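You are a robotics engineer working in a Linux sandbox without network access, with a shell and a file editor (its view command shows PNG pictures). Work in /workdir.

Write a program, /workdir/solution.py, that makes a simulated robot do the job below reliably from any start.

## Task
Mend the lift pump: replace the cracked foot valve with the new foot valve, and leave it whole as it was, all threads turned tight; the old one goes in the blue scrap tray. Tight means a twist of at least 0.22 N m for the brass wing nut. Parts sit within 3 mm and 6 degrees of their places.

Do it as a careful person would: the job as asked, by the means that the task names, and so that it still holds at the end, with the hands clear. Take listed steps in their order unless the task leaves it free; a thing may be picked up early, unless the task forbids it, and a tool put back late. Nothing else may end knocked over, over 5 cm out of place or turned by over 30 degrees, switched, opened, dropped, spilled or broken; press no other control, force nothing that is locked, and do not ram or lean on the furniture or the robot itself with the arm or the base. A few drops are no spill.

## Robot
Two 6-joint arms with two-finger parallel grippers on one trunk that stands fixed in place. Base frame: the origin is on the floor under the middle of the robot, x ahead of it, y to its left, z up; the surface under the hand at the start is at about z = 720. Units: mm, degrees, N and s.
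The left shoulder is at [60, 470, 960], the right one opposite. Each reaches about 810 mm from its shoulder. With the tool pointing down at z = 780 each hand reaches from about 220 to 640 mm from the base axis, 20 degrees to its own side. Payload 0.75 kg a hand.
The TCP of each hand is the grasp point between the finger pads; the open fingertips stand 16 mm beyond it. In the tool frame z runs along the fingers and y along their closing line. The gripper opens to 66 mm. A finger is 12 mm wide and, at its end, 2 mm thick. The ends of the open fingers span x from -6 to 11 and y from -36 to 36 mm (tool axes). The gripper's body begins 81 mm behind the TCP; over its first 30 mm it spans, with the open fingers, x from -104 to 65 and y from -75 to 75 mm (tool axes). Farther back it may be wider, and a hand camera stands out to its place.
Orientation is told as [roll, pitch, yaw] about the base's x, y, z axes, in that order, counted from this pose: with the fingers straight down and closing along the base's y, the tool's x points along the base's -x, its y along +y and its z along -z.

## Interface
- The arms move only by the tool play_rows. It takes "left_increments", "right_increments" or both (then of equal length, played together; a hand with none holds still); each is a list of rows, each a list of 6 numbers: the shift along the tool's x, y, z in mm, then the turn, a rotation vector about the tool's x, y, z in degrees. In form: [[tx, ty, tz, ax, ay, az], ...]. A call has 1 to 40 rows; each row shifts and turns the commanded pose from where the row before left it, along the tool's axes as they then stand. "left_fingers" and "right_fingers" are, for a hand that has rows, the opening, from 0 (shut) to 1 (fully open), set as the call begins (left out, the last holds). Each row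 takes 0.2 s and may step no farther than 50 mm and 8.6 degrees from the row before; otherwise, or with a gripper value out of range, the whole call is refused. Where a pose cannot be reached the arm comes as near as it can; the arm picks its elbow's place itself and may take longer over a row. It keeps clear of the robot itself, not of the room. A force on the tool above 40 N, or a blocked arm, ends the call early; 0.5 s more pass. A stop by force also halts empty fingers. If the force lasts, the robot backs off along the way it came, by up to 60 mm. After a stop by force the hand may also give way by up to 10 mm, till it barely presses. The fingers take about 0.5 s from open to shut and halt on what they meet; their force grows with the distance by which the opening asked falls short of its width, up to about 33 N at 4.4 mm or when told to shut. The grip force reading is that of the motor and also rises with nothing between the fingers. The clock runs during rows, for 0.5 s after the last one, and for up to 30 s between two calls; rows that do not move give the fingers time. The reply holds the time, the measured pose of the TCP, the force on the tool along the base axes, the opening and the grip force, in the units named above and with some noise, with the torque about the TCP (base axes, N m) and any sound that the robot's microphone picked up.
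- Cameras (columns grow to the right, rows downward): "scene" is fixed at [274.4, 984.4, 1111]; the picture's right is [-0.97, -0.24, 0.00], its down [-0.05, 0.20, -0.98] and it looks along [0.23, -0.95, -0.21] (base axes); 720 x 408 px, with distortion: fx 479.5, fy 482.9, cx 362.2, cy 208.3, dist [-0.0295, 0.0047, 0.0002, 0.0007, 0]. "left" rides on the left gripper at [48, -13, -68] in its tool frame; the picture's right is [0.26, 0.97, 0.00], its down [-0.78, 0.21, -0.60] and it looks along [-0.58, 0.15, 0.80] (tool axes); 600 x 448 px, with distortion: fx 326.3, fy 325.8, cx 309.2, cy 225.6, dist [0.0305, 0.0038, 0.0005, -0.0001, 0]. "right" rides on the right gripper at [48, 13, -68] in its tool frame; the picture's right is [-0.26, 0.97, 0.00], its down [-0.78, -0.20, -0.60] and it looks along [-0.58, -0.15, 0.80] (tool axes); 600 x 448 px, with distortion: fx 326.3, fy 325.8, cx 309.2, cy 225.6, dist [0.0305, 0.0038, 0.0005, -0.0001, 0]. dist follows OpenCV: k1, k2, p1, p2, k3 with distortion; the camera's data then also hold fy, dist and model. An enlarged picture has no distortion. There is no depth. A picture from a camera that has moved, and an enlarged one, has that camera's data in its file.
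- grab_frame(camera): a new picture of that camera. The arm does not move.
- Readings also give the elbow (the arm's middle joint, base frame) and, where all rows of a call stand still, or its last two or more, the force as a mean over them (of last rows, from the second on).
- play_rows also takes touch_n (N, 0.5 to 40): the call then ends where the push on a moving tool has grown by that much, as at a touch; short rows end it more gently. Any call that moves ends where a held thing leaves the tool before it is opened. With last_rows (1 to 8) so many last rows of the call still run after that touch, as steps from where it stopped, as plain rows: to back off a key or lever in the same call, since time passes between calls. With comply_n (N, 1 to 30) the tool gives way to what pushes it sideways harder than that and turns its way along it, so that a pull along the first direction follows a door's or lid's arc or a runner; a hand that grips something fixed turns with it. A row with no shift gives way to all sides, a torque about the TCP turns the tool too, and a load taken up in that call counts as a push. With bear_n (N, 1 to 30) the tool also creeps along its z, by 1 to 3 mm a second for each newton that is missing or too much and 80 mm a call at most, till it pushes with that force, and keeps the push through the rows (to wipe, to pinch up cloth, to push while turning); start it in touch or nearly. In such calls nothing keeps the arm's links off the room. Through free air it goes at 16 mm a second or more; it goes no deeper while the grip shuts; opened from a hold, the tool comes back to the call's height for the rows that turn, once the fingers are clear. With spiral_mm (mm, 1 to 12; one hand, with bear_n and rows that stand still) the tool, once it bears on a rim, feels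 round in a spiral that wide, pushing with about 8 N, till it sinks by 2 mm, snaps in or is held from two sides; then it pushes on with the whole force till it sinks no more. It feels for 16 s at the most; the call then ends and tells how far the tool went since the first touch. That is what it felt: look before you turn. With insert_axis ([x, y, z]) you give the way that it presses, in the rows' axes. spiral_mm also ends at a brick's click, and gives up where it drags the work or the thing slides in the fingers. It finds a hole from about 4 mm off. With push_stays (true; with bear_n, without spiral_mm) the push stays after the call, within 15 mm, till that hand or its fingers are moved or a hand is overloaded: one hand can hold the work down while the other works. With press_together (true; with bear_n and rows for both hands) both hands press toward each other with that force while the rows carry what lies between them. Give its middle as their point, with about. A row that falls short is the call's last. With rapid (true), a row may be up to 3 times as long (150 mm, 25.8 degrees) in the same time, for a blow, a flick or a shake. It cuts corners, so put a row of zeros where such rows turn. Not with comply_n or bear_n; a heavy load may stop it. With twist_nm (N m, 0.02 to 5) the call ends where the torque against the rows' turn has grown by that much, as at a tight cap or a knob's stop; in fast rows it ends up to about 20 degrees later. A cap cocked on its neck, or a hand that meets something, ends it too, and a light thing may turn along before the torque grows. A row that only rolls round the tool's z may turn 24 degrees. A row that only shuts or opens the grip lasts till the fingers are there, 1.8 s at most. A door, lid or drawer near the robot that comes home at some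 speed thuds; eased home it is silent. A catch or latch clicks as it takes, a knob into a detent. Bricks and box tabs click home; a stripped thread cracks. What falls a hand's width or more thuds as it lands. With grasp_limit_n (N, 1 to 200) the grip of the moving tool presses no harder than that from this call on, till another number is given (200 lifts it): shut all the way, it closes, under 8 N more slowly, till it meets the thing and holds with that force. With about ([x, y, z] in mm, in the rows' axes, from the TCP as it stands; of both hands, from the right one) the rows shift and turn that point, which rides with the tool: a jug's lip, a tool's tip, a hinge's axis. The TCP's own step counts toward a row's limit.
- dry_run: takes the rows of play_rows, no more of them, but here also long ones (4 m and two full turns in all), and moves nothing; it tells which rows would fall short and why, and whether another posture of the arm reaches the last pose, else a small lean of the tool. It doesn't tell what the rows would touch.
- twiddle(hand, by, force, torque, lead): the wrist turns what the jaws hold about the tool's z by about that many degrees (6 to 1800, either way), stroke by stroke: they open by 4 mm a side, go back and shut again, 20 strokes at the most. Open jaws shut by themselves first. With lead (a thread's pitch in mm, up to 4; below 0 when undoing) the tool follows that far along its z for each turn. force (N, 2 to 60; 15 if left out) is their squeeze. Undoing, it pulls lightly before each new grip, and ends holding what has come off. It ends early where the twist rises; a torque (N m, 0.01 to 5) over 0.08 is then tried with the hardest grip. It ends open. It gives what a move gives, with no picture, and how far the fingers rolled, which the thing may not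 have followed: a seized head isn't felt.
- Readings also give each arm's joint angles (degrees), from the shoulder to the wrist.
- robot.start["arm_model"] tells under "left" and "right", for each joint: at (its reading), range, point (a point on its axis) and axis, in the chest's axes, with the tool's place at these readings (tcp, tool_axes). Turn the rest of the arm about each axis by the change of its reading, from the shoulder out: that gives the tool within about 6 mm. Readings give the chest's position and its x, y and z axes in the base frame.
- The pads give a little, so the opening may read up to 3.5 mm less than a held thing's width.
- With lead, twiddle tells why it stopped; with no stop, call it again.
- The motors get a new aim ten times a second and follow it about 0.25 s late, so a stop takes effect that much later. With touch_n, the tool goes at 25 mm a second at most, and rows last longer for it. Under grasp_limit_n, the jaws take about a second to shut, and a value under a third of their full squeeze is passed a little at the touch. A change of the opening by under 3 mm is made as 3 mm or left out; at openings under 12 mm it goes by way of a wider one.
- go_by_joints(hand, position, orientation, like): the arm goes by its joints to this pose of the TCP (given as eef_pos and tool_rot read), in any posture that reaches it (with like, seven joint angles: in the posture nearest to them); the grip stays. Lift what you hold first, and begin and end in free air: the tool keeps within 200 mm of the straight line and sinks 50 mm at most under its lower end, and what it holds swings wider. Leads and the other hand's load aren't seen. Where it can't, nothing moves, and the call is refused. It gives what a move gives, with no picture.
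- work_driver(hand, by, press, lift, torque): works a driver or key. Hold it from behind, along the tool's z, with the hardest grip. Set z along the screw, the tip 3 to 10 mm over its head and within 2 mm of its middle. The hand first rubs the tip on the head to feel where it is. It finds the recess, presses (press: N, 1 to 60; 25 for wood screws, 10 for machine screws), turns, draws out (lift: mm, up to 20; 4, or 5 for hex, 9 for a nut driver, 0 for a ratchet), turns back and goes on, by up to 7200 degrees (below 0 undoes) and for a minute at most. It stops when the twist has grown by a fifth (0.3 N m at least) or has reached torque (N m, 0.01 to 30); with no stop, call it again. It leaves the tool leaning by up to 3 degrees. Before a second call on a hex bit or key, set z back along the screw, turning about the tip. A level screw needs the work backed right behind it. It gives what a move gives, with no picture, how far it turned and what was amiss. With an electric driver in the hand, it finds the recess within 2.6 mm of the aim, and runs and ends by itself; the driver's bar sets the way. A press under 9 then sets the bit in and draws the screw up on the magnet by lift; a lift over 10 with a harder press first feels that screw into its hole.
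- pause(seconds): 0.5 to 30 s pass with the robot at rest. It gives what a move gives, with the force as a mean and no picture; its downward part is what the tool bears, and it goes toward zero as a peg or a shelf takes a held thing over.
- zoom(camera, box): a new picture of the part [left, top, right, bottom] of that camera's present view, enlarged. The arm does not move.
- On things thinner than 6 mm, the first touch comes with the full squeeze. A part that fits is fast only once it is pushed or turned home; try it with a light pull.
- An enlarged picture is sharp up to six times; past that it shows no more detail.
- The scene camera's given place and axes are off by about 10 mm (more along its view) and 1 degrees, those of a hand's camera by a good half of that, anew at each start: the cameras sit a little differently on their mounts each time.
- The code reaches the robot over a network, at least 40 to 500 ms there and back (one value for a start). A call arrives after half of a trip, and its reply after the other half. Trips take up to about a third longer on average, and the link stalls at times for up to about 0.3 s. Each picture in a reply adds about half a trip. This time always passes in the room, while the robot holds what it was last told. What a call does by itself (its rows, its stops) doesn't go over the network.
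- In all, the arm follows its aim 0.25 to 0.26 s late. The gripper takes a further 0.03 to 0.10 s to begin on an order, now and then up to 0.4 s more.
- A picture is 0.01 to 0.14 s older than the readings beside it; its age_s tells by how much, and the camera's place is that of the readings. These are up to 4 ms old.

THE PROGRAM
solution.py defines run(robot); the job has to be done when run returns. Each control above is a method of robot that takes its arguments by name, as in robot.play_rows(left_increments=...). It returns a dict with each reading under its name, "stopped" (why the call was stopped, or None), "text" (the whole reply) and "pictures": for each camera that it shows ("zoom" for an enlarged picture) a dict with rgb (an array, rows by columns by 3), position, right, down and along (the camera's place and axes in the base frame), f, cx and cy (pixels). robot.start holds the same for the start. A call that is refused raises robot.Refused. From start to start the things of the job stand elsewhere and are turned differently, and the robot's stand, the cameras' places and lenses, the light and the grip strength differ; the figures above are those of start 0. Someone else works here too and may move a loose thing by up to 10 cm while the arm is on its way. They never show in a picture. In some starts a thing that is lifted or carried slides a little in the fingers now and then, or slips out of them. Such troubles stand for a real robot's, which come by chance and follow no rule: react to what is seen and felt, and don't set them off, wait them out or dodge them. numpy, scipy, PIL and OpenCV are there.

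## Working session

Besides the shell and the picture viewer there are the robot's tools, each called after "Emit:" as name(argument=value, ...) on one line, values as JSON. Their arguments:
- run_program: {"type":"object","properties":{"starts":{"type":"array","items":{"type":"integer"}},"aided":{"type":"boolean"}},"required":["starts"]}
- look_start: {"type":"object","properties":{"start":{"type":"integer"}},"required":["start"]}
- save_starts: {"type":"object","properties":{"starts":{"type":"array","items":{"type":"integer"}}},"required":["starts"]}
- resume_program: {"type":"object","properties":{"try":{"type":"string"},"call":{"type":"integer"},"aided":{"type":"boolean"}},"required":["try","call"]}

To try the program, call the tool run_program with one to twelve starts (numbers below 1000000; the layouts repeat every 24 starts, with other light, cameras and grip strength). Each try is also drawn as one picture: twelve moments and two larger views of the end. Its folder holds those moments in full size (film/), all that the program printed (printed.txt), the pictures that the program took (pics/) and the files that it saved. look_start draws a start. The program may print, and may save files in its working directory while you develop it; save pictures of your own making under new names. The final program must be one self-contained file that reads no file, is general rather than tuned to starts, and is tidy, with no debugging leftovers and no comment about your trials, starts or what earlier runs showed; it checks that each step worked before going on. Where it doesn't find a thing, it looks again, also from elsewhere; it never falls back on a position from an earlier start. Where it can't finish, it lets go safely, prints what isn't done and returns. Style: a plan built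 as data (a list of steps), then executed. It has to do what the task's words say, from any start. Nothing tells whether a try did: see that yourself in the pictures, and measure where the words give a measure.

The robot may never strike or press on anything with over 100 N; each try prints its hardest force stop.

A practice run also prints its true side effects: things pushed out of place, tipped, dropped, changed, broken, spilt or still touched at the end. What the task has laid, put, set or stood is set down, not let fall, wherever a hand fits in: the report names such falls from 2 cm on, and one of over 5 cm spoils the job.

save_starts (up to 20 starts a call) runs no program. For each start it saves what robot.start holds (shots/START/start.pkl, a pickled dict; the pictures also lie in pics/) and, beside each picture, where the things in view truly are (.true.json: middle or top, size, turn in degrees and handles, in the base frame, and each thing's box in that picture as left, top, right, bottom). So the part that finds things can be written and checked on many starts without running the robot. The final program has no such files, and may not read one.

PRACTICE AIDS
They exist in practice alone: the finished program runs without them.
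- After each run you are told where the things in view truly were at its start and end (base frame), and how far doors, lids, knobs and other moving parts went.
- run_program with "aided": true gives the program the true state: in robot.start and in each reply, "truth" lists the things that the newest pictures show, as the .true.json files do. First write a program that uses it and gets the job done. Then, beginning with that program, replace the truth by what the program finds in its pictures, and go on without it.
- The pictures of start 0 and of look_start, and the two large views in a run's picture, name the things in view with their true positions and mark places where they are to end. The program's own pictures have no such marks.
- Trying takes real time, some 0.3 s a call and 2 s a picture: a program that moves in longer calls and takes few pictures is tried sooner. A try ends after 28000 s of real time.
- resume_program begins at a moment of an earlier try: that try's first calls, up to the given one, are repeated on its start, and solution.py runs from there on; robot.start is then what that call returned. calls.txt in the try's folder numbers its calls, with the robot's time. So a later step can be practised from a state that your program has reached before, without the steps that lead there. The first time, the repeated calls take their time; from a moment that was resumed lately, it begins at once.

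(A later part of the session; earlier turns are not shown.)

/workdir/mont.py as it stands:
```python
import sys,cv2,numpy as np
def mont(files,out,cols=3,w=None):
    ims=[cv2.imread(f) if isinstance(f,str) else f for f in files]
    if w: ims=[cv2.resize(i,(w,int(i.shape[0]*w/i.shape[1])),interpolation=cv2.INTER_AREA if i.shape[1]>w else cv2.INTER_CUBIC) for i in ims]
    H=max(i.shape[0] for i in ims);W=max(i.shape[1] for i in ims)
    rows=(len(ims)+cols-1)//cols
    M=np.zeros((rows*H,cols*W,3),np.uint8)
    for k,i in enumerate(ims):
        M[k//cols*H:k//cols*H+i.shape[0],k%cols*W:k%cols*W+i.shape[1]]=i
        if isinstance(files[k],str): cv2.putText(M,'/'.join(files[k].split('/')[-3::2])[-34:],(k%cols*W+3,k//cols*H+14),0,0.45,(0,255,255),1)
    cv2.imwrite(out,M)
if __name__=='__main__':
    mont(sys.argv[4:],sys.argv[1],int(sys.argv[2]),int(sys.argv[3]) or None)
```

```bash
cd /workdir && cat src/g_hand.py
```

```text
# ---------------------------------------------------------------- handling parts

class Grip(NamedTuple):
    tips: float  # height of the fingertips over the part's underside
    forward: float  # where the part's axis lies on the tool's x
    width: float
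    opening: float
    approach: float  # how far over the grip the fingers are clear of the part
    weight: float = 0.0
    yaws: tuple = tuple(range(0, 360, 15))


GRIPS = {
    "knob": Grip(18, 3, 34.5, 60, 24),
    "plunger": Grip(119, 3, 9, 34, 17),
    "nut": Grip(5, 0, 17.3, 49, 22, yaws=(90, 270)),
    "barrel": Grip(85, 2, 55, FULL_OPENING, 34, 5.5, (90, 270)),
    "valve": Grip(13, 3, 20.5, 33, 16, yaws=tuple(range(0, 360, 5))),
}
SEARCH_PLACES = np.array([(-170, 40), (-110, -260), (-110, 230), (-230, -120)])
LEANS = (0, -6, -12, -16, -20, -24, -28)


def hand_at(x, y, tips, yaw, lean=0.0, forward=0.0):
    """The tool's pose with its fingertips at this height, leant about their closing line."""
    return upright(x, y, tips, yaw) @ pose(turn=(0, lean, 0)) @ DOWN @ pose((-forward, 0, -TIP[2]))


def grasp_of(name, yaw, lean):
    """The tool's pose in a part's own frame."""
    grip = GRIPS[kind_of(name)]
    return hand_at(0, 0, grip.tips, yaw, lean, grip.forward)


def any_way_round(T):
    return [T @ upright(0, 0, 0, yaw) for yaw in range(0, 360, 5)]


def standing(T):
    """The pose of a part that stands on the table under this one."""
    return upright(T[0, 3], T[1, 3], 0, yaw_of(T))


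class Handler:
    """Finds, takes, carries and places parts."""

    def __init__(self, arm):
        self.arm, self.bench = arm, Bench(arm)

    def anchors(self):
        """The pump's parts that are in their seats; they help to tell where the camera is."""
        return {name: SEATED for name in ("head", "barrel") if self.in_seat(name, 6)}

    def in_seat(self, name, within=2.5):
        off = gap(self.bench.where(name), SEATS[name])
        return norm(off[:3]) < within and name not in self.bench.riders(HAND)

    def watch(self, point, tips=190.0, yaws=range(0, 360, 30), back=55.0):
        """Takes a picture of a point on the table from this height."""
        points = self.bench.obstacles()
        views = [hand_at(point[0], point[1], tips, yaw, forward=-back) for yaw in yaws]
        best = max(views, key=lambda T: self.ease(T, self.arm.opening, points, self.bench.riders(HAND), 0.1))
        self.bench.travel(best)
        return self.arm.picture()

    def find(self, name):
        """Seeks a part on the table: where it was last, wherever its colours show, and all over the space by the pump."""
        last = self.bench.where(name)[:2, 3] if name in self.bench.places else None
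        ahead = SEARCH_PLACES if last is None else [last, *sorted(SEARCH_PLACES, key=lambda place: norm(place - last))]
        ahead, visited = list(ahead) * 2, []
        while ahead and len(visited) < 14:
            place = ahead.pop(0)
            again = any(norm(np.subtract(place, other)) < 30 for other in visited)
            shot = self.watch(place, 260, (-90, 90)) if again else self.watch(place, 210)
            visited.append(place)
            hints = self.bench.hints(name, shot, place, 330)
            if self.bench.spot(name, shot, hints):
                return
            ahead = [hint for hint in hints[:1] if all(norm(np.subtract(hint, other)) > 40 for other in visited)] + ahead
        raise Trouble(f"the {name} is nowhere to be seen")

    def sight(self, name):
        """Looks for a part at or near its known place."""
        bench, shot = self.bench, self.arm.picture()
        there = bench.where(name)
        if there[2, 3] < 10:
            return (name in bench.look({name: ON_TABLE}, 6, shot=shot)
                    or bench.spot(name, shot, bench.hints(name, shot, there[:2, 3], 130)))
        if kind_of(name) == "nut":
            return self.sight_nut(name, shot)
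        spread = SLIDING if name == "plunger" else SEATED if self.in_seat(name, 6) else SHIFTED
        anchors = {other: SEATED for other in self.anchors() if other not in (name, *bench.riders(name))}
        return name in bench.look({name: spread, **anchors}, shot=shot)

    def sight_nut(self, nut, shot):
        """Measures how high a nut is on its tie rod and how its wings stand."""
        bench = self.bench
        there = bench.where(nut)
        on_rod = upright(*SEATS[nut][:2, 3], there[2, 3], yaw_of(there))
        guesses = [{nut: on_rod @ upright(0, 0, 0, yaw)} for yaw in (0, -25, 25, -55, 55, 90)]
        return nut in bench.look({nut: ON_ROD, **self.anchors()}, 3, guesses, shot)

    def ease(self, tool, opening, points, cargo=(), strain=3.0):
        """How well the hand fits at a pose: its room in mm, less for a long reach or a far turn of the wrist."""
        arm, roll = self.arm, self.arm.roll_at(tool)
        return (min(self.bench.room(tool, opening, points, cargo), 22) - strain * max(0, arm.stretch(tool) - arm.REACH + 2)
                - 3 * max(0, abs(roll) - 160) - 0.01 * abs(roll) - 0.015 * abs(roll - arm.q[5]))

    def choose_grasp(self, name, destinations, rise):
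        """The most upright grasp that has room, and reach to rise this far, here and at one of the destinations."""
        grip, points, there = GRIPS[kind_of(name)], self.bench.obstacles([name]), self.bench.where(name)

        def ease(tool):
            return min(self.ease(raised(tool, height), grip.opening, points) for height in (0, rise))

        rated = []
        for lean in LEANS:
            grasps = sorted((grasp_of(name, yaw, lean) for yaw in grip.yaws), key=lambda G: -ease(there @ G))
            for G in grasps[:1 if len(grip.yaws) > 2 else 2]:
                both = min(ease(there @ G), max(ease(T @ G) for T in destinations or [there]))
                rated.append((min(both, 8) + 0.02 * both - 0.12 * abs(lean), G))
            if max(rating for rating, _ in rated) > 5:
                break
        rating, grasp = max(rated, key=lambda pair: pair[0])
        if rating < -6:
            raise Trouble(f"the hand has no room at the {name}")
        return grasp

    def adjust(self, goal, within, name):
        """Moves the hand a short way to a goal over a part, as exactly as the room about it allows."""
        arm, bench = self.arm, self.bench
        if bench.room(raised(goal, 15), arm.opening, bench.obstacles([name]), bench.riders(HAND)) > 11:
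            return arm.settle(goal, within)
        for _ in range(3):
            off = gap(arm.tool, goal)
            if norm(off[:2]) > max(within, 1.2) or abs(off[2]) > 2:
                arm.move(goal, speed=40)

    def close_in(self, name, choose):
        """Brings the open fingers round a part, looking twice on the way. `choose` gives the grasp."""
        arm, bench, grip = self.arm, self.bench, GRIPS[kind_of(name)]
        for _ in range(5):
            grasp = choose()
            hover = raised(bench.where(name) @ grasp, grip.approach)
            bench.travel(raised(hover, 25), grip.opening)
            if not self.sight(name):
                self.find(name)
                continue
            off = gap(hover, raised(bench.where(name) @ grasp, grip.approach))
            if norm(off[:3]) > 20 or abs(off[5]) > 20:
                continue
            self.adjust(raised(bench.where(name) @ grasp, grip.approach), 1.5, name)
            if self.sight(name) and norm(arm.tool[:2, 3] - (bench.where(name) @ grasp)[:2, 3]) < 6:
                self.adjust(raised(bench.where(name) @ grasp, grip.approach), 1.2, name)
                arm.feel(bench.where(name) @ grasp, speed=40)
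                return
        raise Trouble(f"the hand could not be lined up with the {name}")

    def shut_on(self, name):
        grip = GRIPS[kind_of(name)]
        self.arm.grip(0)
        if abs(self.arm.opening - grip.width) > 3.5:
            self.back_off(name)
            raise Trouble(f"the fingers missed the {name}")

    def take(self, name, destinations=(), rise=30.0):
        self.close_in(name, lambda: self.choose_grasp(name, destinations, rise))
        self.shut_on(name)
        self.hold(name)

    def hold(self, name):
        """Notes that the part is in the hand, midway between the fingers."""
        self.bench.put(name, self.bench.where(name), HAND)
        self.bench.places[name][1, 3] = 0
        self.arm.load = GRIPS[kind_of(name)].weight

    def check_hold(self, name, others=None):
        """Measures how the held part sits in the fingers."""
        loose = {name: IN_HAND, **(others or {})}
        gripped = abs(self.arm.opening - GRIPS[kind_of(name)].width) < 5
        if not (gripped and (name in self.bench.look(loose, 4) or name in self.bench.look(loose, 10))):
            raise Trouble(f"the {name} is not in the fingers as it should be")

    def tool_for(self, name, T):
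        """The tool's pose that gives the held part this one."""
        return T @ inv(self.bench.places[name])

    def easiest(self, name, poses, strain=3.0):
        points, opening = self.bench.obstacles(), GRIPS[kind_of(name)].opening
        return max(poses, key=lambda T: self.ease(self.tool_for(name, T), opening, points, strain=strain))

    def back_off(self, name):
        """Opens the fingers and draws them up clear of the part."""
        arm, grip = self.arm, GRIPS[kind_of(name)]
        arm.load = 0.0
        arm.relax()
        arm.grip(grip.opening)
        arm.move(raised(arm.tool, grip.approach + 12), speed=60)

    def free_place(self, name):
        """A place on the table near the pump that leaves the hand room, both there and at all other things."""
        arm, bench = self.arm, self.bench
        points = np.vstack([apply(bench.where(other), SKINS[other])[::3] for other in bench.places
                            if other not in bench.riders(HAND)])
        need = np.where(points[:, 2] > 70, 105, 55) if name != "barrel" else np.where(points[:, 2] > 70, 150, 115)
        rated = []
        for x, y in ((x, y) for x in range(-280, 1, 20) for y in range(-260, 261, 20)):
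            ahead = apply(inv(arm.calibration.stand()), (x, y, 0))[0]
            stretch = arm.stretch(hand_at(x, y, 100 + 100 * (name == "barrel"), 0))
            spare = min((norm(points[:, :2] - (x, y)) - need).min(), ahead - 310, arm.REACH - 25 - stretch, stretch - 290)
            rated.append((min(spare, 15) * 4 - 0.5 * np.hypot(x, y), x, y))
        return upright(*max(rated)[1:], 0)

    def set_down(self, name, place):
        """Lowers the held part till it stands, and lets it go."""
        arm, bench = self.arm, self.bench
        bench.travel(self.tool_for(name, raised(place, 40)))
        self.check_hold(name)
        arm.move(self.tool_for(name, raised(place, 10)), speed=60)
        sunk = raised(arm.tool, place[2, 3] - 5 - apply(bench.where(name), SKINS[name])[:, 2].min())
        arm.load = 0.0
        arm.feel(sunk)
        bench.put(name, raised(standing(bench.where(name)), place[2, 3]))
        self.back_off(name)

    def park(self, name):
        self.set_down(name, self.easiest(name, any_way_round(self.free_place(name))))
        if not self.sight(name):
            self.find(name)

    def line_up(self, name, T, within, others=None):
        """Brings the held part to a pose in free air, by sight."""
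        for _ in range(4):
            self.check_hold(name, others)
            off = gap(self.bench.where(name), T)
            if norm(off[:2]) < within and abs(off[2]) < 2.5 and norm(off[3:5]) < 1.5:
                return
            self.adjust(self.tool_for(name, T), within * 0.7, name)

    def lower(self, name, seat, force):
        """Lowers the held part straight to the height of its seat and presses it. Gives how high it stays."""
        arm, there = self.arm, self.bench.where(name)
        arm.feel(raised(arm.tool, seat[2, 3] - there[2, 3]), speed=20)
        arm.bear(-force - arm.load)
        return self.bench.where(name)[2, 3] - seat[2, 3]
```

```bash
cd /workdir && cat src/h_job.py dev.py hooks.py; cat lg.sh
```

```text
# ---------------------------------------------------------------- the job

PITCH, THREAD_TOP, TIGHT_READING, BARREL_LIFT = 1.25, 159.4, 0.8, 34.0
BARREL_EXIT, TRAY_FLOOR = (-100, 0, 5), 4.0
NUTS = ("left nut", "right nut")


def start_looking(robot):
    """Finds the pump, takes the nearer arm for the work, and learns where its camera sits."""
    arms = [Arm(robot, hand) for hand in ("left", "right")]
    for view, doubt in first_views(robot, arms):
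        fit = find_pump(view, raised(view.given, -TABLE_Z), doubt, (500, 0), 550, range(0, 360, 45))
        if fit:
            break
    else:
        raise Trouble("the pump is nowhere to be seen")
    arm, idle = sorted(arms, key=lambda a: norm(a.shoulder[:2] - fit.pump[:2, 3]))
    if abs(idle.tool[1, 3] - idle.shoulder[1]) > 100:
        idle.move(hand_at(380, idle.shoulder[1], max(idle.tool[2, 3] - TIP[2], 300), 0))
    arm.calibration = Calibration(arm.chain, raised(fit.pump, TABLE_Z), arm.given_mount, np.eye(6))
    return arm


def first_views(robot, arms):
    """Pictures of the table, from more and more places, with how far off each camera may be."""
    scene, hand = [10, 10, 12, 1, 1, 1], [10, 10, 10, 3, 3, 3]
    yield View(robot.start["pictures"]["scene"]), scene
    yield View(robot.grab_frame(camera="scene")["pictures"]["scene"]), scene
    for share in (0.7, 0.35, 1.0):
        for arm in arms:
            arm.move(hand_at(330, share * arm.shoulder[1], 330, 0))
            yield arm.picture()[0], hand


class Job(Handler):
    """The steps of the repair. Each raises Trouble unless it has worked."""

    def measure_pump(self):
        """Learns where the camera sits on the hand, and where the hand truly is, from all sides of the pump."""
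        arm, bench = self.arm, self.bench
        for x, y, yaw in ((-150, 0, 0), (-130, 130, -60), (-130, -130, 60), (-220, 0, 0)):
            arm.move(hand_at(x, y, 280, yaw), opening=FULL_OPENING)
            shots = [(arm.picture(), arm.opening)]
            arm.grip(24)
            shots.append((arm.picture(), arm.opening))
            arm.grip(FULL_OPENING)
            mount = find_mount([(shot[0], opening) for shot, opening in shots], arm.given_mount)
            (view, q), _ = shots[0]
            fit = mount and find_pump(view, arm.calibration.tool(q) @ mount[0], [4, 4, 4, 3, 3, 3], (0, 0), 250, (0, -25, 25))
            if fit:
                break
        else:
            raise Trouble("the hand's camera does not find the pump")
        arm.calibration = Calibration(arm.chain, inv(arm.calibration.stand()) @ fit.pump, *mount)
        good = "base" in bench.look(self.anchors(), shot=(view, q), eye=inv(fit.pump) @ fit.camera)
        for x, y, tips, yaw in ((-60, 130, 225, -75), (-90, -110, 225, 75), (-120, 0, 190, 0)):
            bench.travel(hand_at(x, y, tips, yaw))
            good += "base" in bench.look(self.anchors(), 12)
        if good < 3:
            raise Trouble("the pictures of the pump do not agree")

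    def find_loose_things(self):
        self.find("new valve")
        self.find("tray")

    def pull_knob(self):
        """The knob is a push fit: it draws the plunger up to the head, then comes off."""
        arm, bench = self.arm, self.bench
        self.take("knob", rise=90)
        start = arm.tool
        arm.load = 4.0
        arm.feel(raised(start, PLUNGER_STROKE))
        arm.load = 0.0
        top = arm.tool
        for pull in (15, 20, 25, 30, 34):
            stopped = arm.bear(pull, 5)
            if stopped or arm.tool[2, 3] > top[2, 3] + 12:
                break
        bench.put("plunger", raised(SEATS["plunger"], PLUNGER_STROKE))
        if arm.tool[2, 3] < top[2, 3] + 10:
            raise Trouble("the knob does not come off")
        arm.move(raised(start, PLUNGER_STROKE + 32))
        self.check_hold("knob")
        self.park("knob")

    def lower_plunger(self):
        arm, bench = self.arm, self.bench
        self.take("plunger", [SEATS["plunger"]], 0)
        arm.load = -4.0
        self.lower("plunger", SEATS["plunger"], 8)
        bench.put("plunger", raised(SEATS["plunger"], bench.where("plunger")[2, 3] - SEATS["plunger"][2, 3]))
        self.back_off("plunger")
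        if not (self.sight("plunger") and self.in_seat("plunger", 4)):
            raise Trouble("the plunger is not down")

    def nut_grasp(self, nut, way):
        """The grasp across a nut's wings that leaves the wrist most room to turn this way."""
        there = self.bench.where(nut)
        grasps = [grasp_of(nut, yaw, 0) for yaw in GRIPS["nut"].yaws]
        return min((G for G in grasps if abs(self.arm.roll_at(there @ G)) < self.arm.ROLL),
                   key=lambda G: way * self.arm.roll_at(there @ G))

    def regrip(self, nut, way):
        """Lets a nut go, rolls the open fingers back round it, and takes it anew."""
        arm, bench = self.arm, self.bench
        arm.relax()
        arm.grip(GRIPS["nut"].opening)
        for first in (True, False):
            goal = bench.where(nut) @ self.nut_grasp(nut, way)
            angle = arm.roll_at(goal) - arm.roll_at(arm.tool)
            if abs(angle) > 6:
                arm.roll(angle)
            if first and not self.sight(nut):
                self.back_off(nut)
                raise Trouble(f"the {nut} is not seen on its tie rod")
        for _ in range(2):
            off = gap(arm.tool, goal)
            if norm(off[:2]) > 1.6 or abs(off[2]) > 2.2:
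                arm.feel(goal)
        self.shut_on(nut)

    def turn(self, nut, angle, **options):
        """Turns the gripped nut by this angle, or as far as the wrist can."""
        arm, bench = self.arm, self.bench
        before, there = arm.q[5], bench.where(nut)
        stopped = arm.roll(np.clip(angle, -arm.ROLL - before, arm.ROLL - before), **options)
        done = arm.q[5] - before
        height = np.clip(there[2, 3] + PITCH * done / 360, SEATS[nut][2, 3], THREAD_TOP)
        bench.put(nut, upright(*SEATS[nut][:2, 3], height, yaw_of(there) + done))
        return stopped

    def comes_off(self, nut):
        """Tries a light pull on the gripped nut."""
        arm, bench = self.arm, self.bench
        arm.relax()
        tool, there = arm.tool, bench.where(nut)
        arm.bear(7)
        rise = arm.tool[2, 3] - tool[2, 3]
        if rise < 5:
            arm.relax()
            return False
        bench.put(nut, arm.tool @ inv(tool) @ there)
        self.hold(nut)
        arm.feel(raised(tool, 30))
        return True

    def unscrew(self, nut):
        self.close_in(nut, lambda: self.nut_grasp(nut, 1))
        self.shut_on(nut)
        for _ in range(20):
            self.turn(nut, 180)
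            if self.bench.where(nut)[2, 3] > THREAD_TOP - 1.5 and self.comes_off(nut):
                self.check_hold(nut)
                return self.park(nut)
            self.regrip(nut, 1)
        raise Trouble(f"the {nut} does not come off")

    def lift_barrel(self):
        """The head and the plunger ride on the barrel: up off the tie rods, then out between them."""
        arm, bench = self.arm, self.bench
        bench.put("barrel", SEATS["barrel"])
        for name in ("head", "plunger"):
            bench.put(name, SEATS[name], "barrel")
        self.take("barrel", rise=BARREL_LIFT)
        for _ in range(3):
            arm.feel(raised(arm.tool, SEATS["barrel"][2, 3] + BARREL_LIFT - bench.where("barrel")[2, 3]))
            self.check_hold("barrel", {"head": RIDING})
            if bench.where("head")[2, 3] > ROD_TOP + 7:
                arm.move(shifted(arm.tool, BARREL_EXIT), speed=80)
                return self.park("barrel")
        raise Trouble("the barrel does not come up")

    def scrap_old_valve(self):
        arm, bench = self.arm, self.bench
        self.find("tray")
        self.take("old valve")
        arm.feel(raised(arm.tool, 22))
        self.check_hold("old valve")
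        places = [T for x in (0, -6, 6) for y in (0, -20, 20)
                  for T in any_way_round(bench.where("tray") @ upright(x, y, TRAY_FLOOR))[::3]]
        self.set_down("old valve", self.easiest("old valve", places, strain=0.3))
        self.sight("old valve")

    def seat_new_valve(self):
        arm, bench, name = self.arm, self.bench, "new valve"
        self.take(name, any_way_round(SEATS[name]))
        arm.move(raised(arm.tool, 25), speed=60)
        self.check_hold(name)
        seat = self.easiest(name, any_way_round(SEATS[name]))
        bench.travel(self.tool_for(name, raised(seat, 20)))
        self.line_up(name, raised(seat, 18), 1.3)
        high = self.lower(name, seat, 4)
        bench.put(name, SEATS[name])
        self.back_off(name)
        self.sight(name)

    def seat_barrel(self):
        arm, bench, name = self.arm, self.bench, "barrel"
        self.take(name, [SEATS[name]], BARREL_LIFT)
        arm.move(raised(arm.tool, 30), speed=60)
        self.check_hold(name, {"head": RIDING})
        over = self.tool_for(name, raised(SEATS[name], BARREL_LIFT))
        bench.travel(shifted(over, BARREL_EXIT))
        self.check_hold(name, {"head": RIDING})
        arm.move(raised(self.tool_for(name, raised(SEATS[name], BARREL_LIFT)), 5), speed=60)


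PLAN = [
    ("measure the pump", Job.measure_pump),
    ("find the new valve and the tray", Job.find_loose_things),
    ("pull the knob off", Job.pull_knob),
    ("push the plunger down", Job.lower_plunger),
    ("unscrew the left wing nut", Job.unscrew, "left nut"),
    ("unscrew the right wing nut", Job.unscrew, "right nut"),
    ("lift off the barrel with its head and plunger", Job.lift_barrel),
    ("lay the cracked valve in the tray", Job.scrap_old_valve),
    ("seat the new valve", Job.seat_new_valve),
    ("put the barrel back with its head and plunger", Job.seat_barrel),
]
# development helpers: logging proxy, overlays
import pickle, os, sys, time
OUT=open('log.txt','w') if os.getcwd()!='/workdir' else sys.stdout
def log(*a):
    print(*[np.round(x,2) if isinstance(x,(np.ndarray,float,np.floating)) else x for x in a],file=OUT,flush=True)
np.set_printoptions(suppress=True,linewidth=200,precision=2)
class Proxy:
    def __init__(s,robot): s.pump=None; s.r=robot; s.start=robot.start; s.Refused=robot.Refused; s.n=0; s.truth={}; s.calls=[]; s.see(robot.start)
    def see(s,r):
        for t in r.get('truth') or []:
            if 'centre' in t: s.truth.setdefault(t['name'],[]).append(t)
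    def __getattr__(s,name):
        def f(**k):
            r=getattr(s.r,name)(**k); s.n+=1; s.truth={} if r.get('truth') else s.truth; s.see(r)

            extra=[l for l in r['text'].split('\n') if not l.startswith(('left_','right_','chest','clock','left joints','right joints','taken'))]
            if extra and name!='zoom': log(f'   [{s.n}] {name}:',' | '.join(extra))
            return r
        return f
def draw(fit,s=1):
    l=fit.outline; im=cv2.resize(l.view.rgb[...,::-1],None,fx=s,fy=s,interpolation=cv2.INTER_CUBIC)
    for u,ok in zip(l.view.project(l.placed(fit.bodies)),fit.hits):
        cv2.circle(im,tuple(np.round(((u+.5)*s-.5)*16).astype(int)),12,(255,255,0) if ok else (255,0,255),-1,cv2.LINE_AA,4)
    return im
def wire(view,bodies,s=2,im=None):
    if im is None: im=cv2.resize(view.rgb[...,::-1],None,fx=s,fy=s,interpolation=cv2.INTER_CUBIC)
    for hulls,T in bodies:
        o=inv(T)[:3,3]
        for h in hulls:
            a,b=h.points[h.outline(o).T]
            if not len(a) or h.paint==DARK: continue
            P=np.vstack([p+(q-p)*np.linspace(0,1,2+int(np.linalg.norm(q-p)*1.0))[:,None] for p,q in zip(a,b)])
            C=apply(T,P);d=np.linalg.norm(C,axis=1);k=cast(bodies,C/d[:,None])[0]>d-0.7
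            for u in view.project(C[k&(C[:,2]>10)]):
                if abs(u).max()<3000: cv2.circle(im,tuple(np.round(((u+.5)*s-.5)*16).astype(int)),8,(255,255,0),-1,cv2.LINE_AA,4)
    return im
def szoom(robot,P,half,name,cam=None):
    c=cam or robot.start['pictures']['scene'];d=np.array(P)-c['position'];z=d@c['along'];u=c['cx']+c['f']*(d@c['right'])/z;v=c['cy']+c['f']*(d@c['down'])/z;h=half*c['f']/z
    r=robot.zoom(camera='scene',box=[int(max(0,u-h*1.76)),int(max(0,v-h)),int(min(720,u+h*1.76)),int(min(408,v+h))])
    cv2.imwrite(f'z{robot.n:04d}_{name}.png',r['pictures']['zoom']['rgb'][...,::-1]);return r

# ---- dev hooks
import traceback
PUMP=[None]
def truth_now(job,only=None,near=None):
    r=job.arm.robot
    for n,ts in r.truth.items():
        for t in ts:
            if r.pump is None and n=='pump head': r.pump=upright(*t['centre'][:2],720,t['yaw']+90)
    if r.pump is None: return
    for n,ts in r.truth.items():
        if any(w in n for w in only or ('pump','valve','wing','tray')):
            for t in ts:
                p=apply(inv(r.pump),t['centre'])
                if near is None or len(ts)==1 or norm(p[:2]-near[:2,3])<60: log('        truth',n,p[:2],'z',np.array(t['foot_top_z'])-720,'yaw',wrap(t['yaw']+90-yaw_of(r.pump)),'tilt',t['tilt'])
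_play=Arm.play
def play(a,aims,opening=None,**o):
    s=_play(a,aims,opening,**o);T=a.tool;who='<'.join(f.name for f in traceback.extract_stack()[-5:-1][::-1] if f.name not in('follow','play','run','attempt','<module>'))
    log(f'[{a.robot.n}] t={a.reply["clock"]:.0f}',who,'tips',apply(T,(0,0,16)),'yaw',round(yaw_of(T)),'q6',round(a.q[5]),'lean',round(lean_of(T),1),'lag',a.aim-a.q,'F',np.round(a.reading('ft_force')).astype(int),'Tz',a.reading('wrist_torque')[2],'w',a.opening,*([s] if s else []))
    return s
Arm.play=play
_fit=Bench.fit
def fit_(b,*a,**k):
    f=_fit(b,*a,**k);b._fits.append(f);return f
_look=Bench.look
def look(b,loose,error=4.0,guesses=({},),shot=None,eye=None):
    shot=shot or b.arm.picture();cal=b.arm.calibration;x0=cal.camera(shot[1]);b._fits=[];t=time.process_time()
    seen=_look(b,loose,error,guesses,shot,eye);fits=b._fits;b._fits=[]
    first=max(fits[:len(guesses)],key=lambda f:f.merit(f.own[f.names[0]]));n=b.arm.robot.n;who=traceback.extract_stack()[-2].name
    log(f'[{n}] LOOK',who,seen,'cam',six(inv(x0)@cal.camera(shot[1])),{m:first.count(i) for i,m in enumerate(first.names)},f'{time.process_time()-t:.1f}s')
    for m in list(loose)[:2 if b.riders(HAND) else 1]:
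        if m in seen: log('       ',m,np.r_[b.where(m)[:3,3],yaw_of(b.where(m))],'tilt',b.where(m)[:2,2]*57.3,*(['hold',b.places[m][:3,3],b.places[m][:2,2]*57.3] if b.carriers.get(m)==HAND else []))
    if loose: truth_now(b,[kind_of(m) for m in [list(loose)[0],*b.riders(list(loose)[0])]],b.where(list(loose)[0]) if list(loose)[0] in b.places else None)
    tag=f'{n:04d}_{(list(loose) or ["base"])[0].replace(" ","")}'
    cv2.imwrite(f'f{tag}.jpg',draw(first),[1,88])
    tool=cal.tool(shot[1])
    if RECORD: pickle.dump(dict(after={m:b.where(m,tool=tool) for m in b.places},held=None,opening=b.arm.opening,q=shot[1],rgb=shot[0].rgb,focal=shot[0].focal,centre=shot[0].centre,camera=cal.camera(shot[1]),mount=cal.mount()),open(f'rec{n:04d}.pkl','wb'))
    return seen
Bench.fit,Bench.look=fit_,look
def _plain(o):
    if isinstance(o,Proxy): return ('@robot',)
    if type(o).__name__ in ('Bench','Arm','Chain','Calibration','Job'): return ('@obj',type(o).__name__,{k:_plain(v) for k,v in o.__dict__.items() if not(k=='arm' and type(o).__name__=='Bench')})
    if isinstance(o,dict): return {k:_plain(v) for k,v in o.items() if k!='pictures'}
    return o
def _live(o,robot):
    if isinstance(o,tuple) and len(o) and isinstance(o[0],str) and o[0]=='@robot': return robot
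    if isinstance(o,tuple) and len(o) and isinstance(o[0],str) and o[0]=='@obj':
        x=object.__new__(globals()[o[1]]);x.__dict__.update({k:_live(v,robot) for k,v in o[2].items()});return x
    if isinstance(o,dict): return {k:_live(v,robot) for k,v in o.items()}
    return o
def ckpt(job,name):
    r=job.arm.robot
    pickle.dump((_plain(job),r.n,r.start['pictures']['scene'],r.pump),open(f'ck_{name}.pkl','wb'));log('CKPT',name,'call',r.n)
def restore(robot,path):
    d,n,scene,pump=pickle.load(open(path,'rb'));robot=Proxy(robot);robot.n=n;robot.pump=pump
    robot.start=dict(robot.start);robot.start['pictures']={**(robot.start.get('pictures') or {}),'scene':scene}
    job=_live(d,robot);job.bench.arm=job.arm
    return job
def peek(job,P,half,name):
    return szoom(job.arm.robot,apply(inv(job.arm.calibration.stand()),P),half,name)
def peek_hand(job,half,name,up=80):
    r=job.arm.robot;v=View(r.start['pictures']['scene']);T=job.arm.tool
    if not hasattr(job,'_fix'):
        f=find_pump(v,raised(v.given,-720),[10,10,12,1,1,1],(500,0),550,range(0,360,45));job._fix=inv(f.pump)@f.camera@inv(v.given)
    P=apply(inv(job._fix),T[:3,3]+[0,0,up]);z=View(szoom(r,P,half,name)['pictures']['zoom']);C=inv(job._fix@z.given)
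    pickle.dump(dict(rgb=z.rgb,focal=z.focal,centre=z.centre,C=C,tool=T,opening=job.arm.opening),open(f'hand{r.n:04d}.pkl','wb'))
def dev_run(robot,path=None,first=0,last=99):
    t0=time.time()
    job=restore(robot,path) if path else Job(start_looking(Proxy(robot)))
    for i,(words,step,*things) in list(enumerate(PLAN))[first:last+1]:
        ckpt(job,i);log('=====',i,words,f'real {time.time()-t0:.0f}')
        try: step(job,*things)
        except Exception:
            log(traceback.format_exc());print('failed',i,words);ckpt(job,'fail');return job
    ckpt(job,i+1);log(f'real {time.time()-t0:.0f}');return job
RECORD=True
#!/bin/bash
# usage: lg.sh rundir [from] [to] : compact log
awk -v a=${2:-0} -v b=${3:-99999} 'match($0,/^ *\[[0-9]+\]/){s=substr($0,RSTART,RLENGTH);gsub(/[^0-9]/,"",s);n=s+0} n>=a&&n<=b' runs/$1*/log.txt | sed -E 's/ +/ /g; s/\[ /[/g; s/ \]/]/g; s/<dev_run//; s/'"'"'//g' | cut -c1-${W:-200}
```

```bash
cd /workdir && W=230 ./lg.sh 019 | head -150; ls runs/019_start0 | head -80
```

```text
CKPT 7 call 325
===== 7 lay the cracked valve in the tray real 0
[326] t=561 move<travel<watch tips [-102.31 -276.53 206.61] yaw -60 q6 -11 lean 11.7 lag [0.36 -1.49 1.9 0.47 -1.42 0.06] F [-13 14 -3] Tz 0.09 w 38.1
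[327] LOOK spot [tray] cam [-0.04 1.36 -1.51 -0.26 -0.11 -0.12] {tray: (111, 97), base: (0, 0)} 0.8s
 tray [-74.61 -324.12 0. -179.75] tilt [0. 0.]
 truth blue scrap tray [-75. -320.] z [0. 28.] yaw 0.0 tilt 0
[328] t=568 move<travel<close_in tips [-0.06 -0.05 90.73] yaw -80 q6 -65 lean 5.9 lag [-0. -0.3 1.17 0.12 -0.66 0.05] F [2 -1 2] Tz 0.04 w 32.9
[329] LOOK sight [old valve, base] cam [0.52 -0.9 0.77 0.09 0.1 0.02] {old valve: (157, 123), base: (556, 386)} 0.1s
 old valve [0.24 -0.28 35.71 -0.05] tilt [0.07 -0.14]
 truth new foot valve [-159. 10.] z [0. 23.] yaw 30.0 tilt 0
 truth cracked foot valve [0. 0.] z [36. 59.] yaw 0.0 tilt 0
[330] t=570 move<adjust<close_in tips [-0.56 -1.83 66.21] yaw -80 q6 -65 lean 5.7 lag [0.59 -0.16 1.07 0.19 -0.84 0.09] F [0 1 3] Tz 0.0 w 32.9
[331] t=571 move<adjust<close_in tips [0.44 -3.79 64.44] yaw -80 q6 -64 lean 5.8 lag [0.38 -0.26 0.25 0.31 -0.46 0.1] F [-9 4 1] Tz -0.11 w 32.9
[332] LOOK sight [old valve, base] cam [0.41 -0.22 0.32 0.07 -0.05 -0.03] {old valve: (178, 119), base: (626, 454)} 0.1s
 old valve [0.33 -0.38 35.64 -0.01] tilt [0.06 -0.16]
 truth new foot valve [-159. 10.] z [0. 23.] yaw 30.0 tilt 0
 truth cracked foot valve [0. 0.] z [36. 59.] yaw 0.0 tilt 0
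[333] t=573 feel<close_in<take tips [-0.39 -1.46 48.46] yaw -80 q6 -65 lean 5.6 lag [-0.06 -0.1 0.96 0.3 -0.57 -0.07] F [1 -2 3] Tz 0.04 w 32.9
[334] t=574 grip<shut_on<take<scrap_old_valve tips [-0.38 -1.47 48.46] yaw -80 q6 -65 lean 5.6 lag [-0.05 -0.1 0.96 0.28 -0.57 0.03] F [1 -1 2] Tz 0.01 w 20.6
[335] t=576 feel<scrap_old_valve tips [-2.63 0.5 66.88] yaw -80 q6 -64 lean 5.2 lag [-0.11 -1.96 0.14 0.12 -0.39 0.27] F [0 -1 -7] Tz -0.02 w 20.6
[336] LOOK check_hold [old valve, base] cam [0.08 0.16 -0. 0.02 -0.07 -0.] {old valve: (142, 98), base: (690, 514)} 0.2s
 old valve [-2.88 1.71 53.91 0.14] tilt [0.73 -0.68] hold [2.5 0.06 28.89] [-5.97 0.18]
 truth new foot valve [-159. 10.] z [0. 23.] yaw 30.0 tilt 0
 truth cracked foot valve [-3. 2.] z [54. 78.] yaw 0.0 tilt 0
[337] t=581 move<travel<set_down tips [-5.17 2.69 199.39] yaw -80 q6 -62 lean 4.9 lag [-0.03 -1.65 -0.18 -0.03 -0.47 0.29] F [0 0 -6] Tz -0.08 w 20.6
[338] t=586 move<travel<set_down tips [-79.95 -305.51 51.09] yaw -95 q6 -50 lean 16.2 lag [0.07 -0.35 0.18 0.5 -0.3 -0.31] F [-4 3 2] Tz 0.05 w 20.6
[339] LOOK check_hold [old valve] cam [-0.67 0.36 -0.42 -0.03 0.05 0.04] {old valve: (159, 139), base: (0, 0)} 0.2s
 old valve [-78.63 -305.97 39.36 -15.23] tilt [-7.61 7.56] hold [2.72 0.12 28.13] [-6.91 0.33]
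 truth new foot valve [-159. 10.] z [0. 23.] yaw 30.0 tilt 0
 truth cracked foot valve [-79. -302.] z [29. 66.] yaw -16.0 tilt 12
[340] t=588 move<set_down<scrap_old_valve tips [-71.61 -302.03 28.4] yaw -95 q6 -51 lean 16.6 lag [-0.01 -0.14 -0.33 0.57 -0.37 0.01] F [-8 8 2] Tz 0.09 w 20.6
[341] t=590 feel<set_down<scrap_old_valve tips [-66.86 -305.32 24.6] yaw -94 q6 -51 lean 17.3 lag [-0.13 -0.71 2.11 0.68 -1.75 -0.24] F [-11 12 8] Tz -0.08 w 20.6
[342] t=591 bear<relax<back_off<set_down tips [-65.43 -306.2 28.22] yaw -94 q6 -51 lean 17.2 lag [0.16 -1.54 2.12 0.45 -1.81 -0.01] F [-15 14 2] Tz 0.1 w 20.6
[343] t=592 grip<back_off<set_down<scrap_old_valve tips [-64.91 -305.87 28.25] yaw -94 q6 -51 lean 17.2 lag [0.16 -1.55 2.13 0.64 -1.8 -0.11] F [-5 6 2] Tz -0.11 w 32.5
[344] t=594 move<back_off<set_down tips [-64.77 -304.84 52.69] yaw -94 q6 -50 lean 18.0 lag [0.14 -2.54 0.87 0.5 -1.07 0.09] F [2 -2 -4] Tz -0.04 w 32.5
[345] LOOK sight [old valve] cam [-0.08 -0.51 0.23 -0.03 0.02 0.03] {old valve: (162, 99), base: (0, 0)} 0.1s
 old valve [-62.53 -308.2 4. -12.79] tilt [0. 0.]
 truth new foot valve [-159. 10.] z [0. 23.] yaw 30.0 tilt 0
 truth cracked foot valve [-62. -304.] z [4. 27.] yaw -17.0 tilt 0
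CKPT 8 call 345
===== 8 seat the new valve real 41
[346] t=599 move<travel<close_in tips [-153.39 6.49 63.41] yaw -74 q6 -56 lean 7.3 lag [0.03 -0.63 0.39 0.59 -0.31 -0.21] F [7 -4 -3] Tz 0.02 w 32.5
[347] LOOK sight [new valve, base] cam [-0.56 -0.06 -0.76 0.11 0.05 -0.13] {new valve: (163, 154), base: (134, 127)} 0.1s
 new valve [-160.77 9.56 0. -0.35] tilt [0. 0.]
 truth new foot valve [-159. 10.] z [0. 23.] yaw 30.0 tilt 0
 truth cracked foot valve [-62. -304.] z [4. 27.] yaw -17.0 tilt 0
[348] t=602 settle<adjust<close_in tips [-158.09 6.89 31.27] yaw -75 q6 -57 lean 6.4 lag [0.71 0.44 0.35 0.5 -0.23 -0.17] F [1 1 4] Tz 0.02 w 32.5
[349] t=605 settle<adjust<close_in tips [-159.31 5.93 29.47] yaw -75 q6 -57 lean 5.8 lag [0.53 0.29 0.64 0.89 -0.46 -0.66] F [1 -1 4] Tz -0.15 w 32.5
[350] LOOK sight [new valve, base] cam [0.02 -0.12 0.2 -0.02 0.03 -0.01] {new valve: (189, 185), base: (60, 56)} 0.1s
 new valve [-160.97 9.59 0. -0.77] tilt [0. 0.]
 truth new foot valve [-159. 10.] z [0. 23.] yaw 30.0 tilt 0
 truth cracked foot valve [-62. -304.] z [4. 27.] yaw -17.0 tilt 0
[351] t=608 settle<adjust<close_in tips [-160.35 6.03 29.82] yaw -76 q6 -58 lean 6.1 lag [0.49 0.38 0.58 0.71 -0.43 -0.69] F [1 0 3] Tz 0.02 w 32.5
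[352] t=610 feel<close_in<take tips [-161.51 6.27 13.33] yaw -76 q6 -59 lean 6.0 lag [0.43 0.42 0.49 0.51 -0.54 -0.47] F [1 0 4] Tz 0.0 w 32.5
[353] t=611 grip<shut_on<take<seat_new_valve tips [-161.27 6.04 13.22] yaw -76 q6 -59 lean 6.1 lag [0.46 0.41 0.45 0.34 -0.37 -0.05] F [2 -1 2] Tz 0.03 w 20.6
[354] t=613 move<seat_new_valve tips [-163.23 5.95 38.2] yaw -76 q6 -58 lean 6.0 lag [0.37 -1. 0.47 0.54 -0.3 -0.39] F [6 -1 -6] Tz -0.01 w 20.6
[355] LOOK check_hold [new valve, base] cam [-0.07 0.03 -0.08 -0.03 0.02 0.03] {new valve: (163, 152), base: (66, 65)} 0.1s
 new valve [-164.06 9.26 25.76 -0.99] tilt [0.97 -1.03] hold [4.71 0.1 28.13] [-7.18 0.35]
 truth new foot valve [-162. 9.] z [25. 48.] yaw 30.0 tilt 0
 truth cracked foot valve [-62. -304.] z [4. 27.] yaw -17.0 tilt 0
[356] t=617 move<travel<seat_new_valve tips [0.57 -5.15 124.85] yaw -80 q6 -65 lean 7.4 lag [-0.2 -0.3 0.1 0.35 -0.31 -0.46] F [-13 4 0] Tz 0.13 w 20.6
[357] t=619 settle<travel<seat_new_valve tips [0.32 -4.94 126.09] yaw -80 q6 -65 lean 7.4 lag [0.41 -0.4 1.14 0.44 -0.69 -0.45] F [2 0 3] Tz -0.03 w 20.6
[358] t=622 settle<travel<seat_new_valve tips [-0.99 -4.51 129.01] yaw -80 q6 -65 lean 7.6 lag [0.38 -0.07 0.68 0.08 -0.45 -0.17] F [2 -1 4] Tz 0.07 w 20.6
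[359] t=625 settle<travel<seat_new_valve tips [0.54 -2. 129.12] yaw -80 q6 -65 lean 7.1 lag [0.5 -0.14 0.9 0.18 -0.77 -0.12] F [3 0 2] Tz 0.01 w 20.6
[360] t=627 move<travel<seat_new_valve tips [0.47 -2.5 68.58] yaw -80 q6 -66 lean 7.2 lag [0.48 0.04 0.53 0.35 -0.33 -0.31] F [2 -1 3] Tz 0.05 w 20.6
[361] LOOK check_hold [new valve, base] cam [1.34 -0.16 0.79 -0.03 -0.15 0.07] {new valve: (159, 152), base: (569, 426)} 0.2s
 new valve [1.25 0.71 55.41 -5.12] tilt [-0.09 0.14] hold [4.75 0.02 27.99] [-7.01 0.51]
 truth new foot valve [1. 1.] z [55. 79.] yaw 26.0 tilt 1
 truth cracked foot valve [-62. -304.] z [4. 27.] yaw -17.0 tilt 0
[362] t=628 move<adjust<line_up tips [-0.06 -2.79 65.] yaw -80 q6 -65 lean 6.8 lag [0.45 -0.23 0.76 0.19 -0.61 0.21] F [1 0 2] Tz -0.09 w 20.6
[363] LOOK check_hold [new valve, base] cam [-0.15 -0.19 -0. 0.03 -0.05 -0.03] {new valve: (163, 148), base: (596, 445)} 0.2s
 new valve [-0.88 0.57 52.51 -5.12] tilt [0.26 -0.39] hold [4.78 0.01 27.85] [-7.2 0.5]
 truth new foot valve [0. 0.] z [52. 76.] yaw 26.0 tilt 1
 truth cracked foot valve [-62. -304.] z [4. 27.] yaw -17.0 tilt 0
[364] t=631 feel<lower<seat_new_valve tips [-0.96 -3.26 48.47] yaw -80 q6 -65 lean 6.8 lag [0.43 -0.06 0.75 0.21 -0.7 -0.19] F [-2 1 4] Tz 0.05 w 20.6
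[365] t=633 bear<lower<seat_new_valve tips [-0.51 -3.44 48.41] yaw -80 q6 -65 lean 6.7 lag [0.08 0.4 1. 0.05 -0.15 -0.05] F [-1 0 7] Tz -0.03 w 20.6
[366] t=634 bear<relax<back_off<seat_new_valve tips [-0.61 -3.48 48.31] yaw -80 q6 -65 lean 6.7 lag [0.17 -0.77 0.19 0.06 -0.32 0.1] F [1 -1 1] Tz -0.02 w 20.6
[367] t=635 grip<back_off<seat_new_valve tips [-0.61 -3.48 48.31] yaw -80 q6 -65 lean 6.7 lag [0.17 -0.77 0.19 0.06 -0.32 0.1] F [1 0 -2] Tz -0.02 w 32.5
[368] t=637 move<back_off<seat_new_valve tips [0.15 -3.22 75.96] yaw -79 q6 -64 lean 6.6 lag [0.15 -1.7 0.04 0.21 -0.33 -0.26] F [-1 0 -5] Tz -0.03 w 32.5
[369] LOOK sight [new valve, base] cam [-0.1 0.22 0.02 0.01 0. 0.01] {new valve: (167, 143), base: (630, 449)} 0.1s
 new valve [-0.66 -0.65 35.59 0.] tilt [0.08 -0.15]
 truth new foot valve [-1. 0.] z [36. 59.] yaw 26.0 tilt 0
 truth cracked foot valve [-62. -304.] z [4. 27.] yaw -17.0 tilt 0
CKPT 9 call 369
===== 9 put the barrel back with its head and plunger real 85
[370] t=640 move<travel<close_in tips [0.88 -2.24 189.03] yaw -79 q6 -62 lean 6.3 lag [0.18 -1.68 0.04 0.32 -0.32 -0.09] F [0 0 -5] Tz 0.07 w 32.5
[371] t=645 move<travel<close_in tips [-178.37 256.06 144.2] yaw -61 q6 -74 lean 0.6 lag [-0.09 -0. 0.74 -0.36 -0.23 0.39] F [2 0 4] Tz -0.08 w 65.5
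[372] LOOK sight [barrel, base] cam [-0.94 -0.6 0.21 -0.33 0.07 0.03] {barrel: (76, 48), plunger: (30, 15), head: (203, 161), base: (267, 177)} 0.1s
 barrel [-180.13 258.1 0. 30.91] tilt [0. 0.]
 truth pump barrel [-201. 244.] z [0. 100.] yaw 29.0 tilt 0
 truth pump plunger [-181. 256.] z [19. 150.] yaw 29.0 tilt 0
 truth pump head [-181. 256.] z [100. 124.] yaw 31.0 tilt 0
[373] t=648 settle<adjust<close_in tips [-180.1 252.8 119.19] yaw -59 q6 -72 lean 0.6 lag [0.33 0.18 0.5 -0.62 -0.4 0.48] F [-1 0 3] Tz 0.04 w 65.5
[374] t=650 settle<adjust<close_in tips [-178.23 257.72 119.16] yaw -59 q6 -72 lean 0.1 lag [0.51 0.05 0.72 -0.42 -0.38 0.71] F [2 1 3] Tz -0.07 w 65.5
[375] t=653 settle<adjust<close_in tips [-178.59 256.43 119.55] yaw -59 q6 -72 lean 0.2 lag [0.42 0.17 0.66 -0.33 -0.26 0.58] F [1 1 4] Tz -0.09 w 65.5
[376] LOOK sight [barrel, base] cam [-0.25 -0.4 0.03 -0.09 0.05 0.04] {barrel: (87, 25), plunger: (40, 17), head: (246, 183), base: (244, 178)} 0.1s
 barrel [-180.58 258.45 0. 30.91] tilt [0. 0.]
 truth pump barrel [-201. 244.] z [0. 100.] yaw 29.0 tilt 0
 truth pump plunger [-181. 256.] z [19. 150.] yaw 29.0 tilt 0
 truth pump head [-181. 256.] z [100. 124.] yaw 31.0 tilt 0
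[377] t=656 feel<close_in<take tips [-179.37 255.4 85.71] yaw -59 q6 -72 lean 0.0 lag [0.21 0.27 0.69 -0.37 -0.43 0.4] F [2 1 2] Tz 0.0 w 65.5
[378] t=657 grip<shut_on<take<seat_barrel tips [-179.63 255.3 85.22] yaw -59 q6 -72 lean 0.0 lag [0.19 0.27 0.56 -0.34 -0.23 0.42] F [3 1 4] Tz -0.01 w 55.6
[379] t=659 move<seat_barrel tips [-180.01 253.73 116.85] yaw -59 q6 -72 lean 0.3 lag [0.36 -1.27 -0.8 -0.63 0.03 0.45] F [0 0 -12] Tz 0.06 w 55.6
[380] LOOK check_hold [barrel, head, base] cam [0.09 -0.06 -0.15 -0. -0.04 -0.04] {barrel: (103, 34), head: (271, 153), plunger: (62, 19), base: (162, 112)} 0.2s
 barrel [-181.41 255.95 31.53 31.77] tilt [0.59 1.13] hold [3. -0.06 101.38] [0.33 1.11]
 head [-181.6 256.03 131.88 31.18] tilt [0.82 0.35]
 truth pump barrel [-200. 244.] z [31. 132.] yaw 29.0 tilt 0
 truth pump plunger [-180. 255.] z [51. 182.] yaw 29.0 tilt 0
 truth pump head [-180. 255.] z [131. 156.] yaw 31.0 tilt 0
[381] t=664 move<travel<seat_barrel tips [-103.05 -1.42 163.57] yaw -91 q6 -64 lean 1.5 lag [0.3 -0.04 -1.16 0.13 0. -0.2] F [-10 5 -6] Tz 0.1 w 55.6
[382] LOOK check_hold [barrel, head, base] cam [-0.05 0.86 -0.24 0.42 -0.07 -0.03] {barrel: (90, 15), head: (278, 170), plunger: (64, 24), base: (224, 201)} 0.3s
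 barrel [-100.15 2.27 78.52 0.83] tilt [-0.59 -0.48] hold [1.67 1.68 101.5] [0.89 0.33]
 head [-103.38 0.49 178.79 -0.92] tilt [-0.79 -1.3]
 truth pump barrel [-125. 3.] z [76. 179.] yaw -3.0 tilt 2
 truth pump plunger [-102. 1.] z [96. 229.] yaw -2.0 tilt 2
 truth pump head [-103. 0.] z [176. 204.] yaw -1.0 tilt 2
[383] t=667 move<seat_barrel tips [-1.17 -0.52 164.1] yaw -91 q6 -71 lean 1.1 lag [-0.08 -0.41 -0.71 0.25 -0.2 -0.34] F [-15 5 -6] Tz 0.07 w 55.6
CKPT 10 call 383
real 123
CKPT x call 384
calls.txt
ck_10.pkl
ck_7.pkl
ck_8.pkl
ck_9.pkl
ck_x.pkl
f0327_tray.jpg
f0329_oldvalve.jpg
f0332_oldvalve.jpg
f0336_oldvalve.jpg
f0339_oldvalve.jpg
f0345_oldvalve.jpg
f0347_newvalve.jpg
f0350_newvalve.jpg
f0355_newvalve.jpg
f0361_newvalve.jpg
f0363_newvalve.jpg
f0369_newvalve.jpg
f0372_barrel.jpg
f0376_barrel.jpg
f0380_barrel.jpg
f0382_barrel.jpg
film
film.png
log.txt
pics
printed.txt
rec0327.pkl
rec0329.pkl
rec0332.pkl
rec0336.pkl
rec0339.pkl
rec0345.pkl
rec0347.pkl
rec0350.pkl
rec0355.pkl
rec0361.pkl
rec0363.pkl
rec0369.pkl
rec0372.pkl
rec0376.pkl
rec0380.pkl
rec0382.pkl
solution.py
z0384_seat.png
```

```bash
cd /workdir && python mont.py v/m.png 2 800 runs/019_start0/f0376_barrel.jpg runs/019_start0/f0380_barrel.jpg runs/019_start0/f0382_barrel.jpg runs/019_start0/z0384_seat.png; tail -5 runs/019_start0/solution.py
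```

```text
    ckpt(job,i+1);log(f'real {time.time()-t0:.0f}');return job
RECORD=True

def run(robot):
    j=dev_run(robot,"/workdir/runs/018_start0/ck_x.pkl",7,9);peek(j,(0,0,120),110,"seat");ckpt(j,"x")
```

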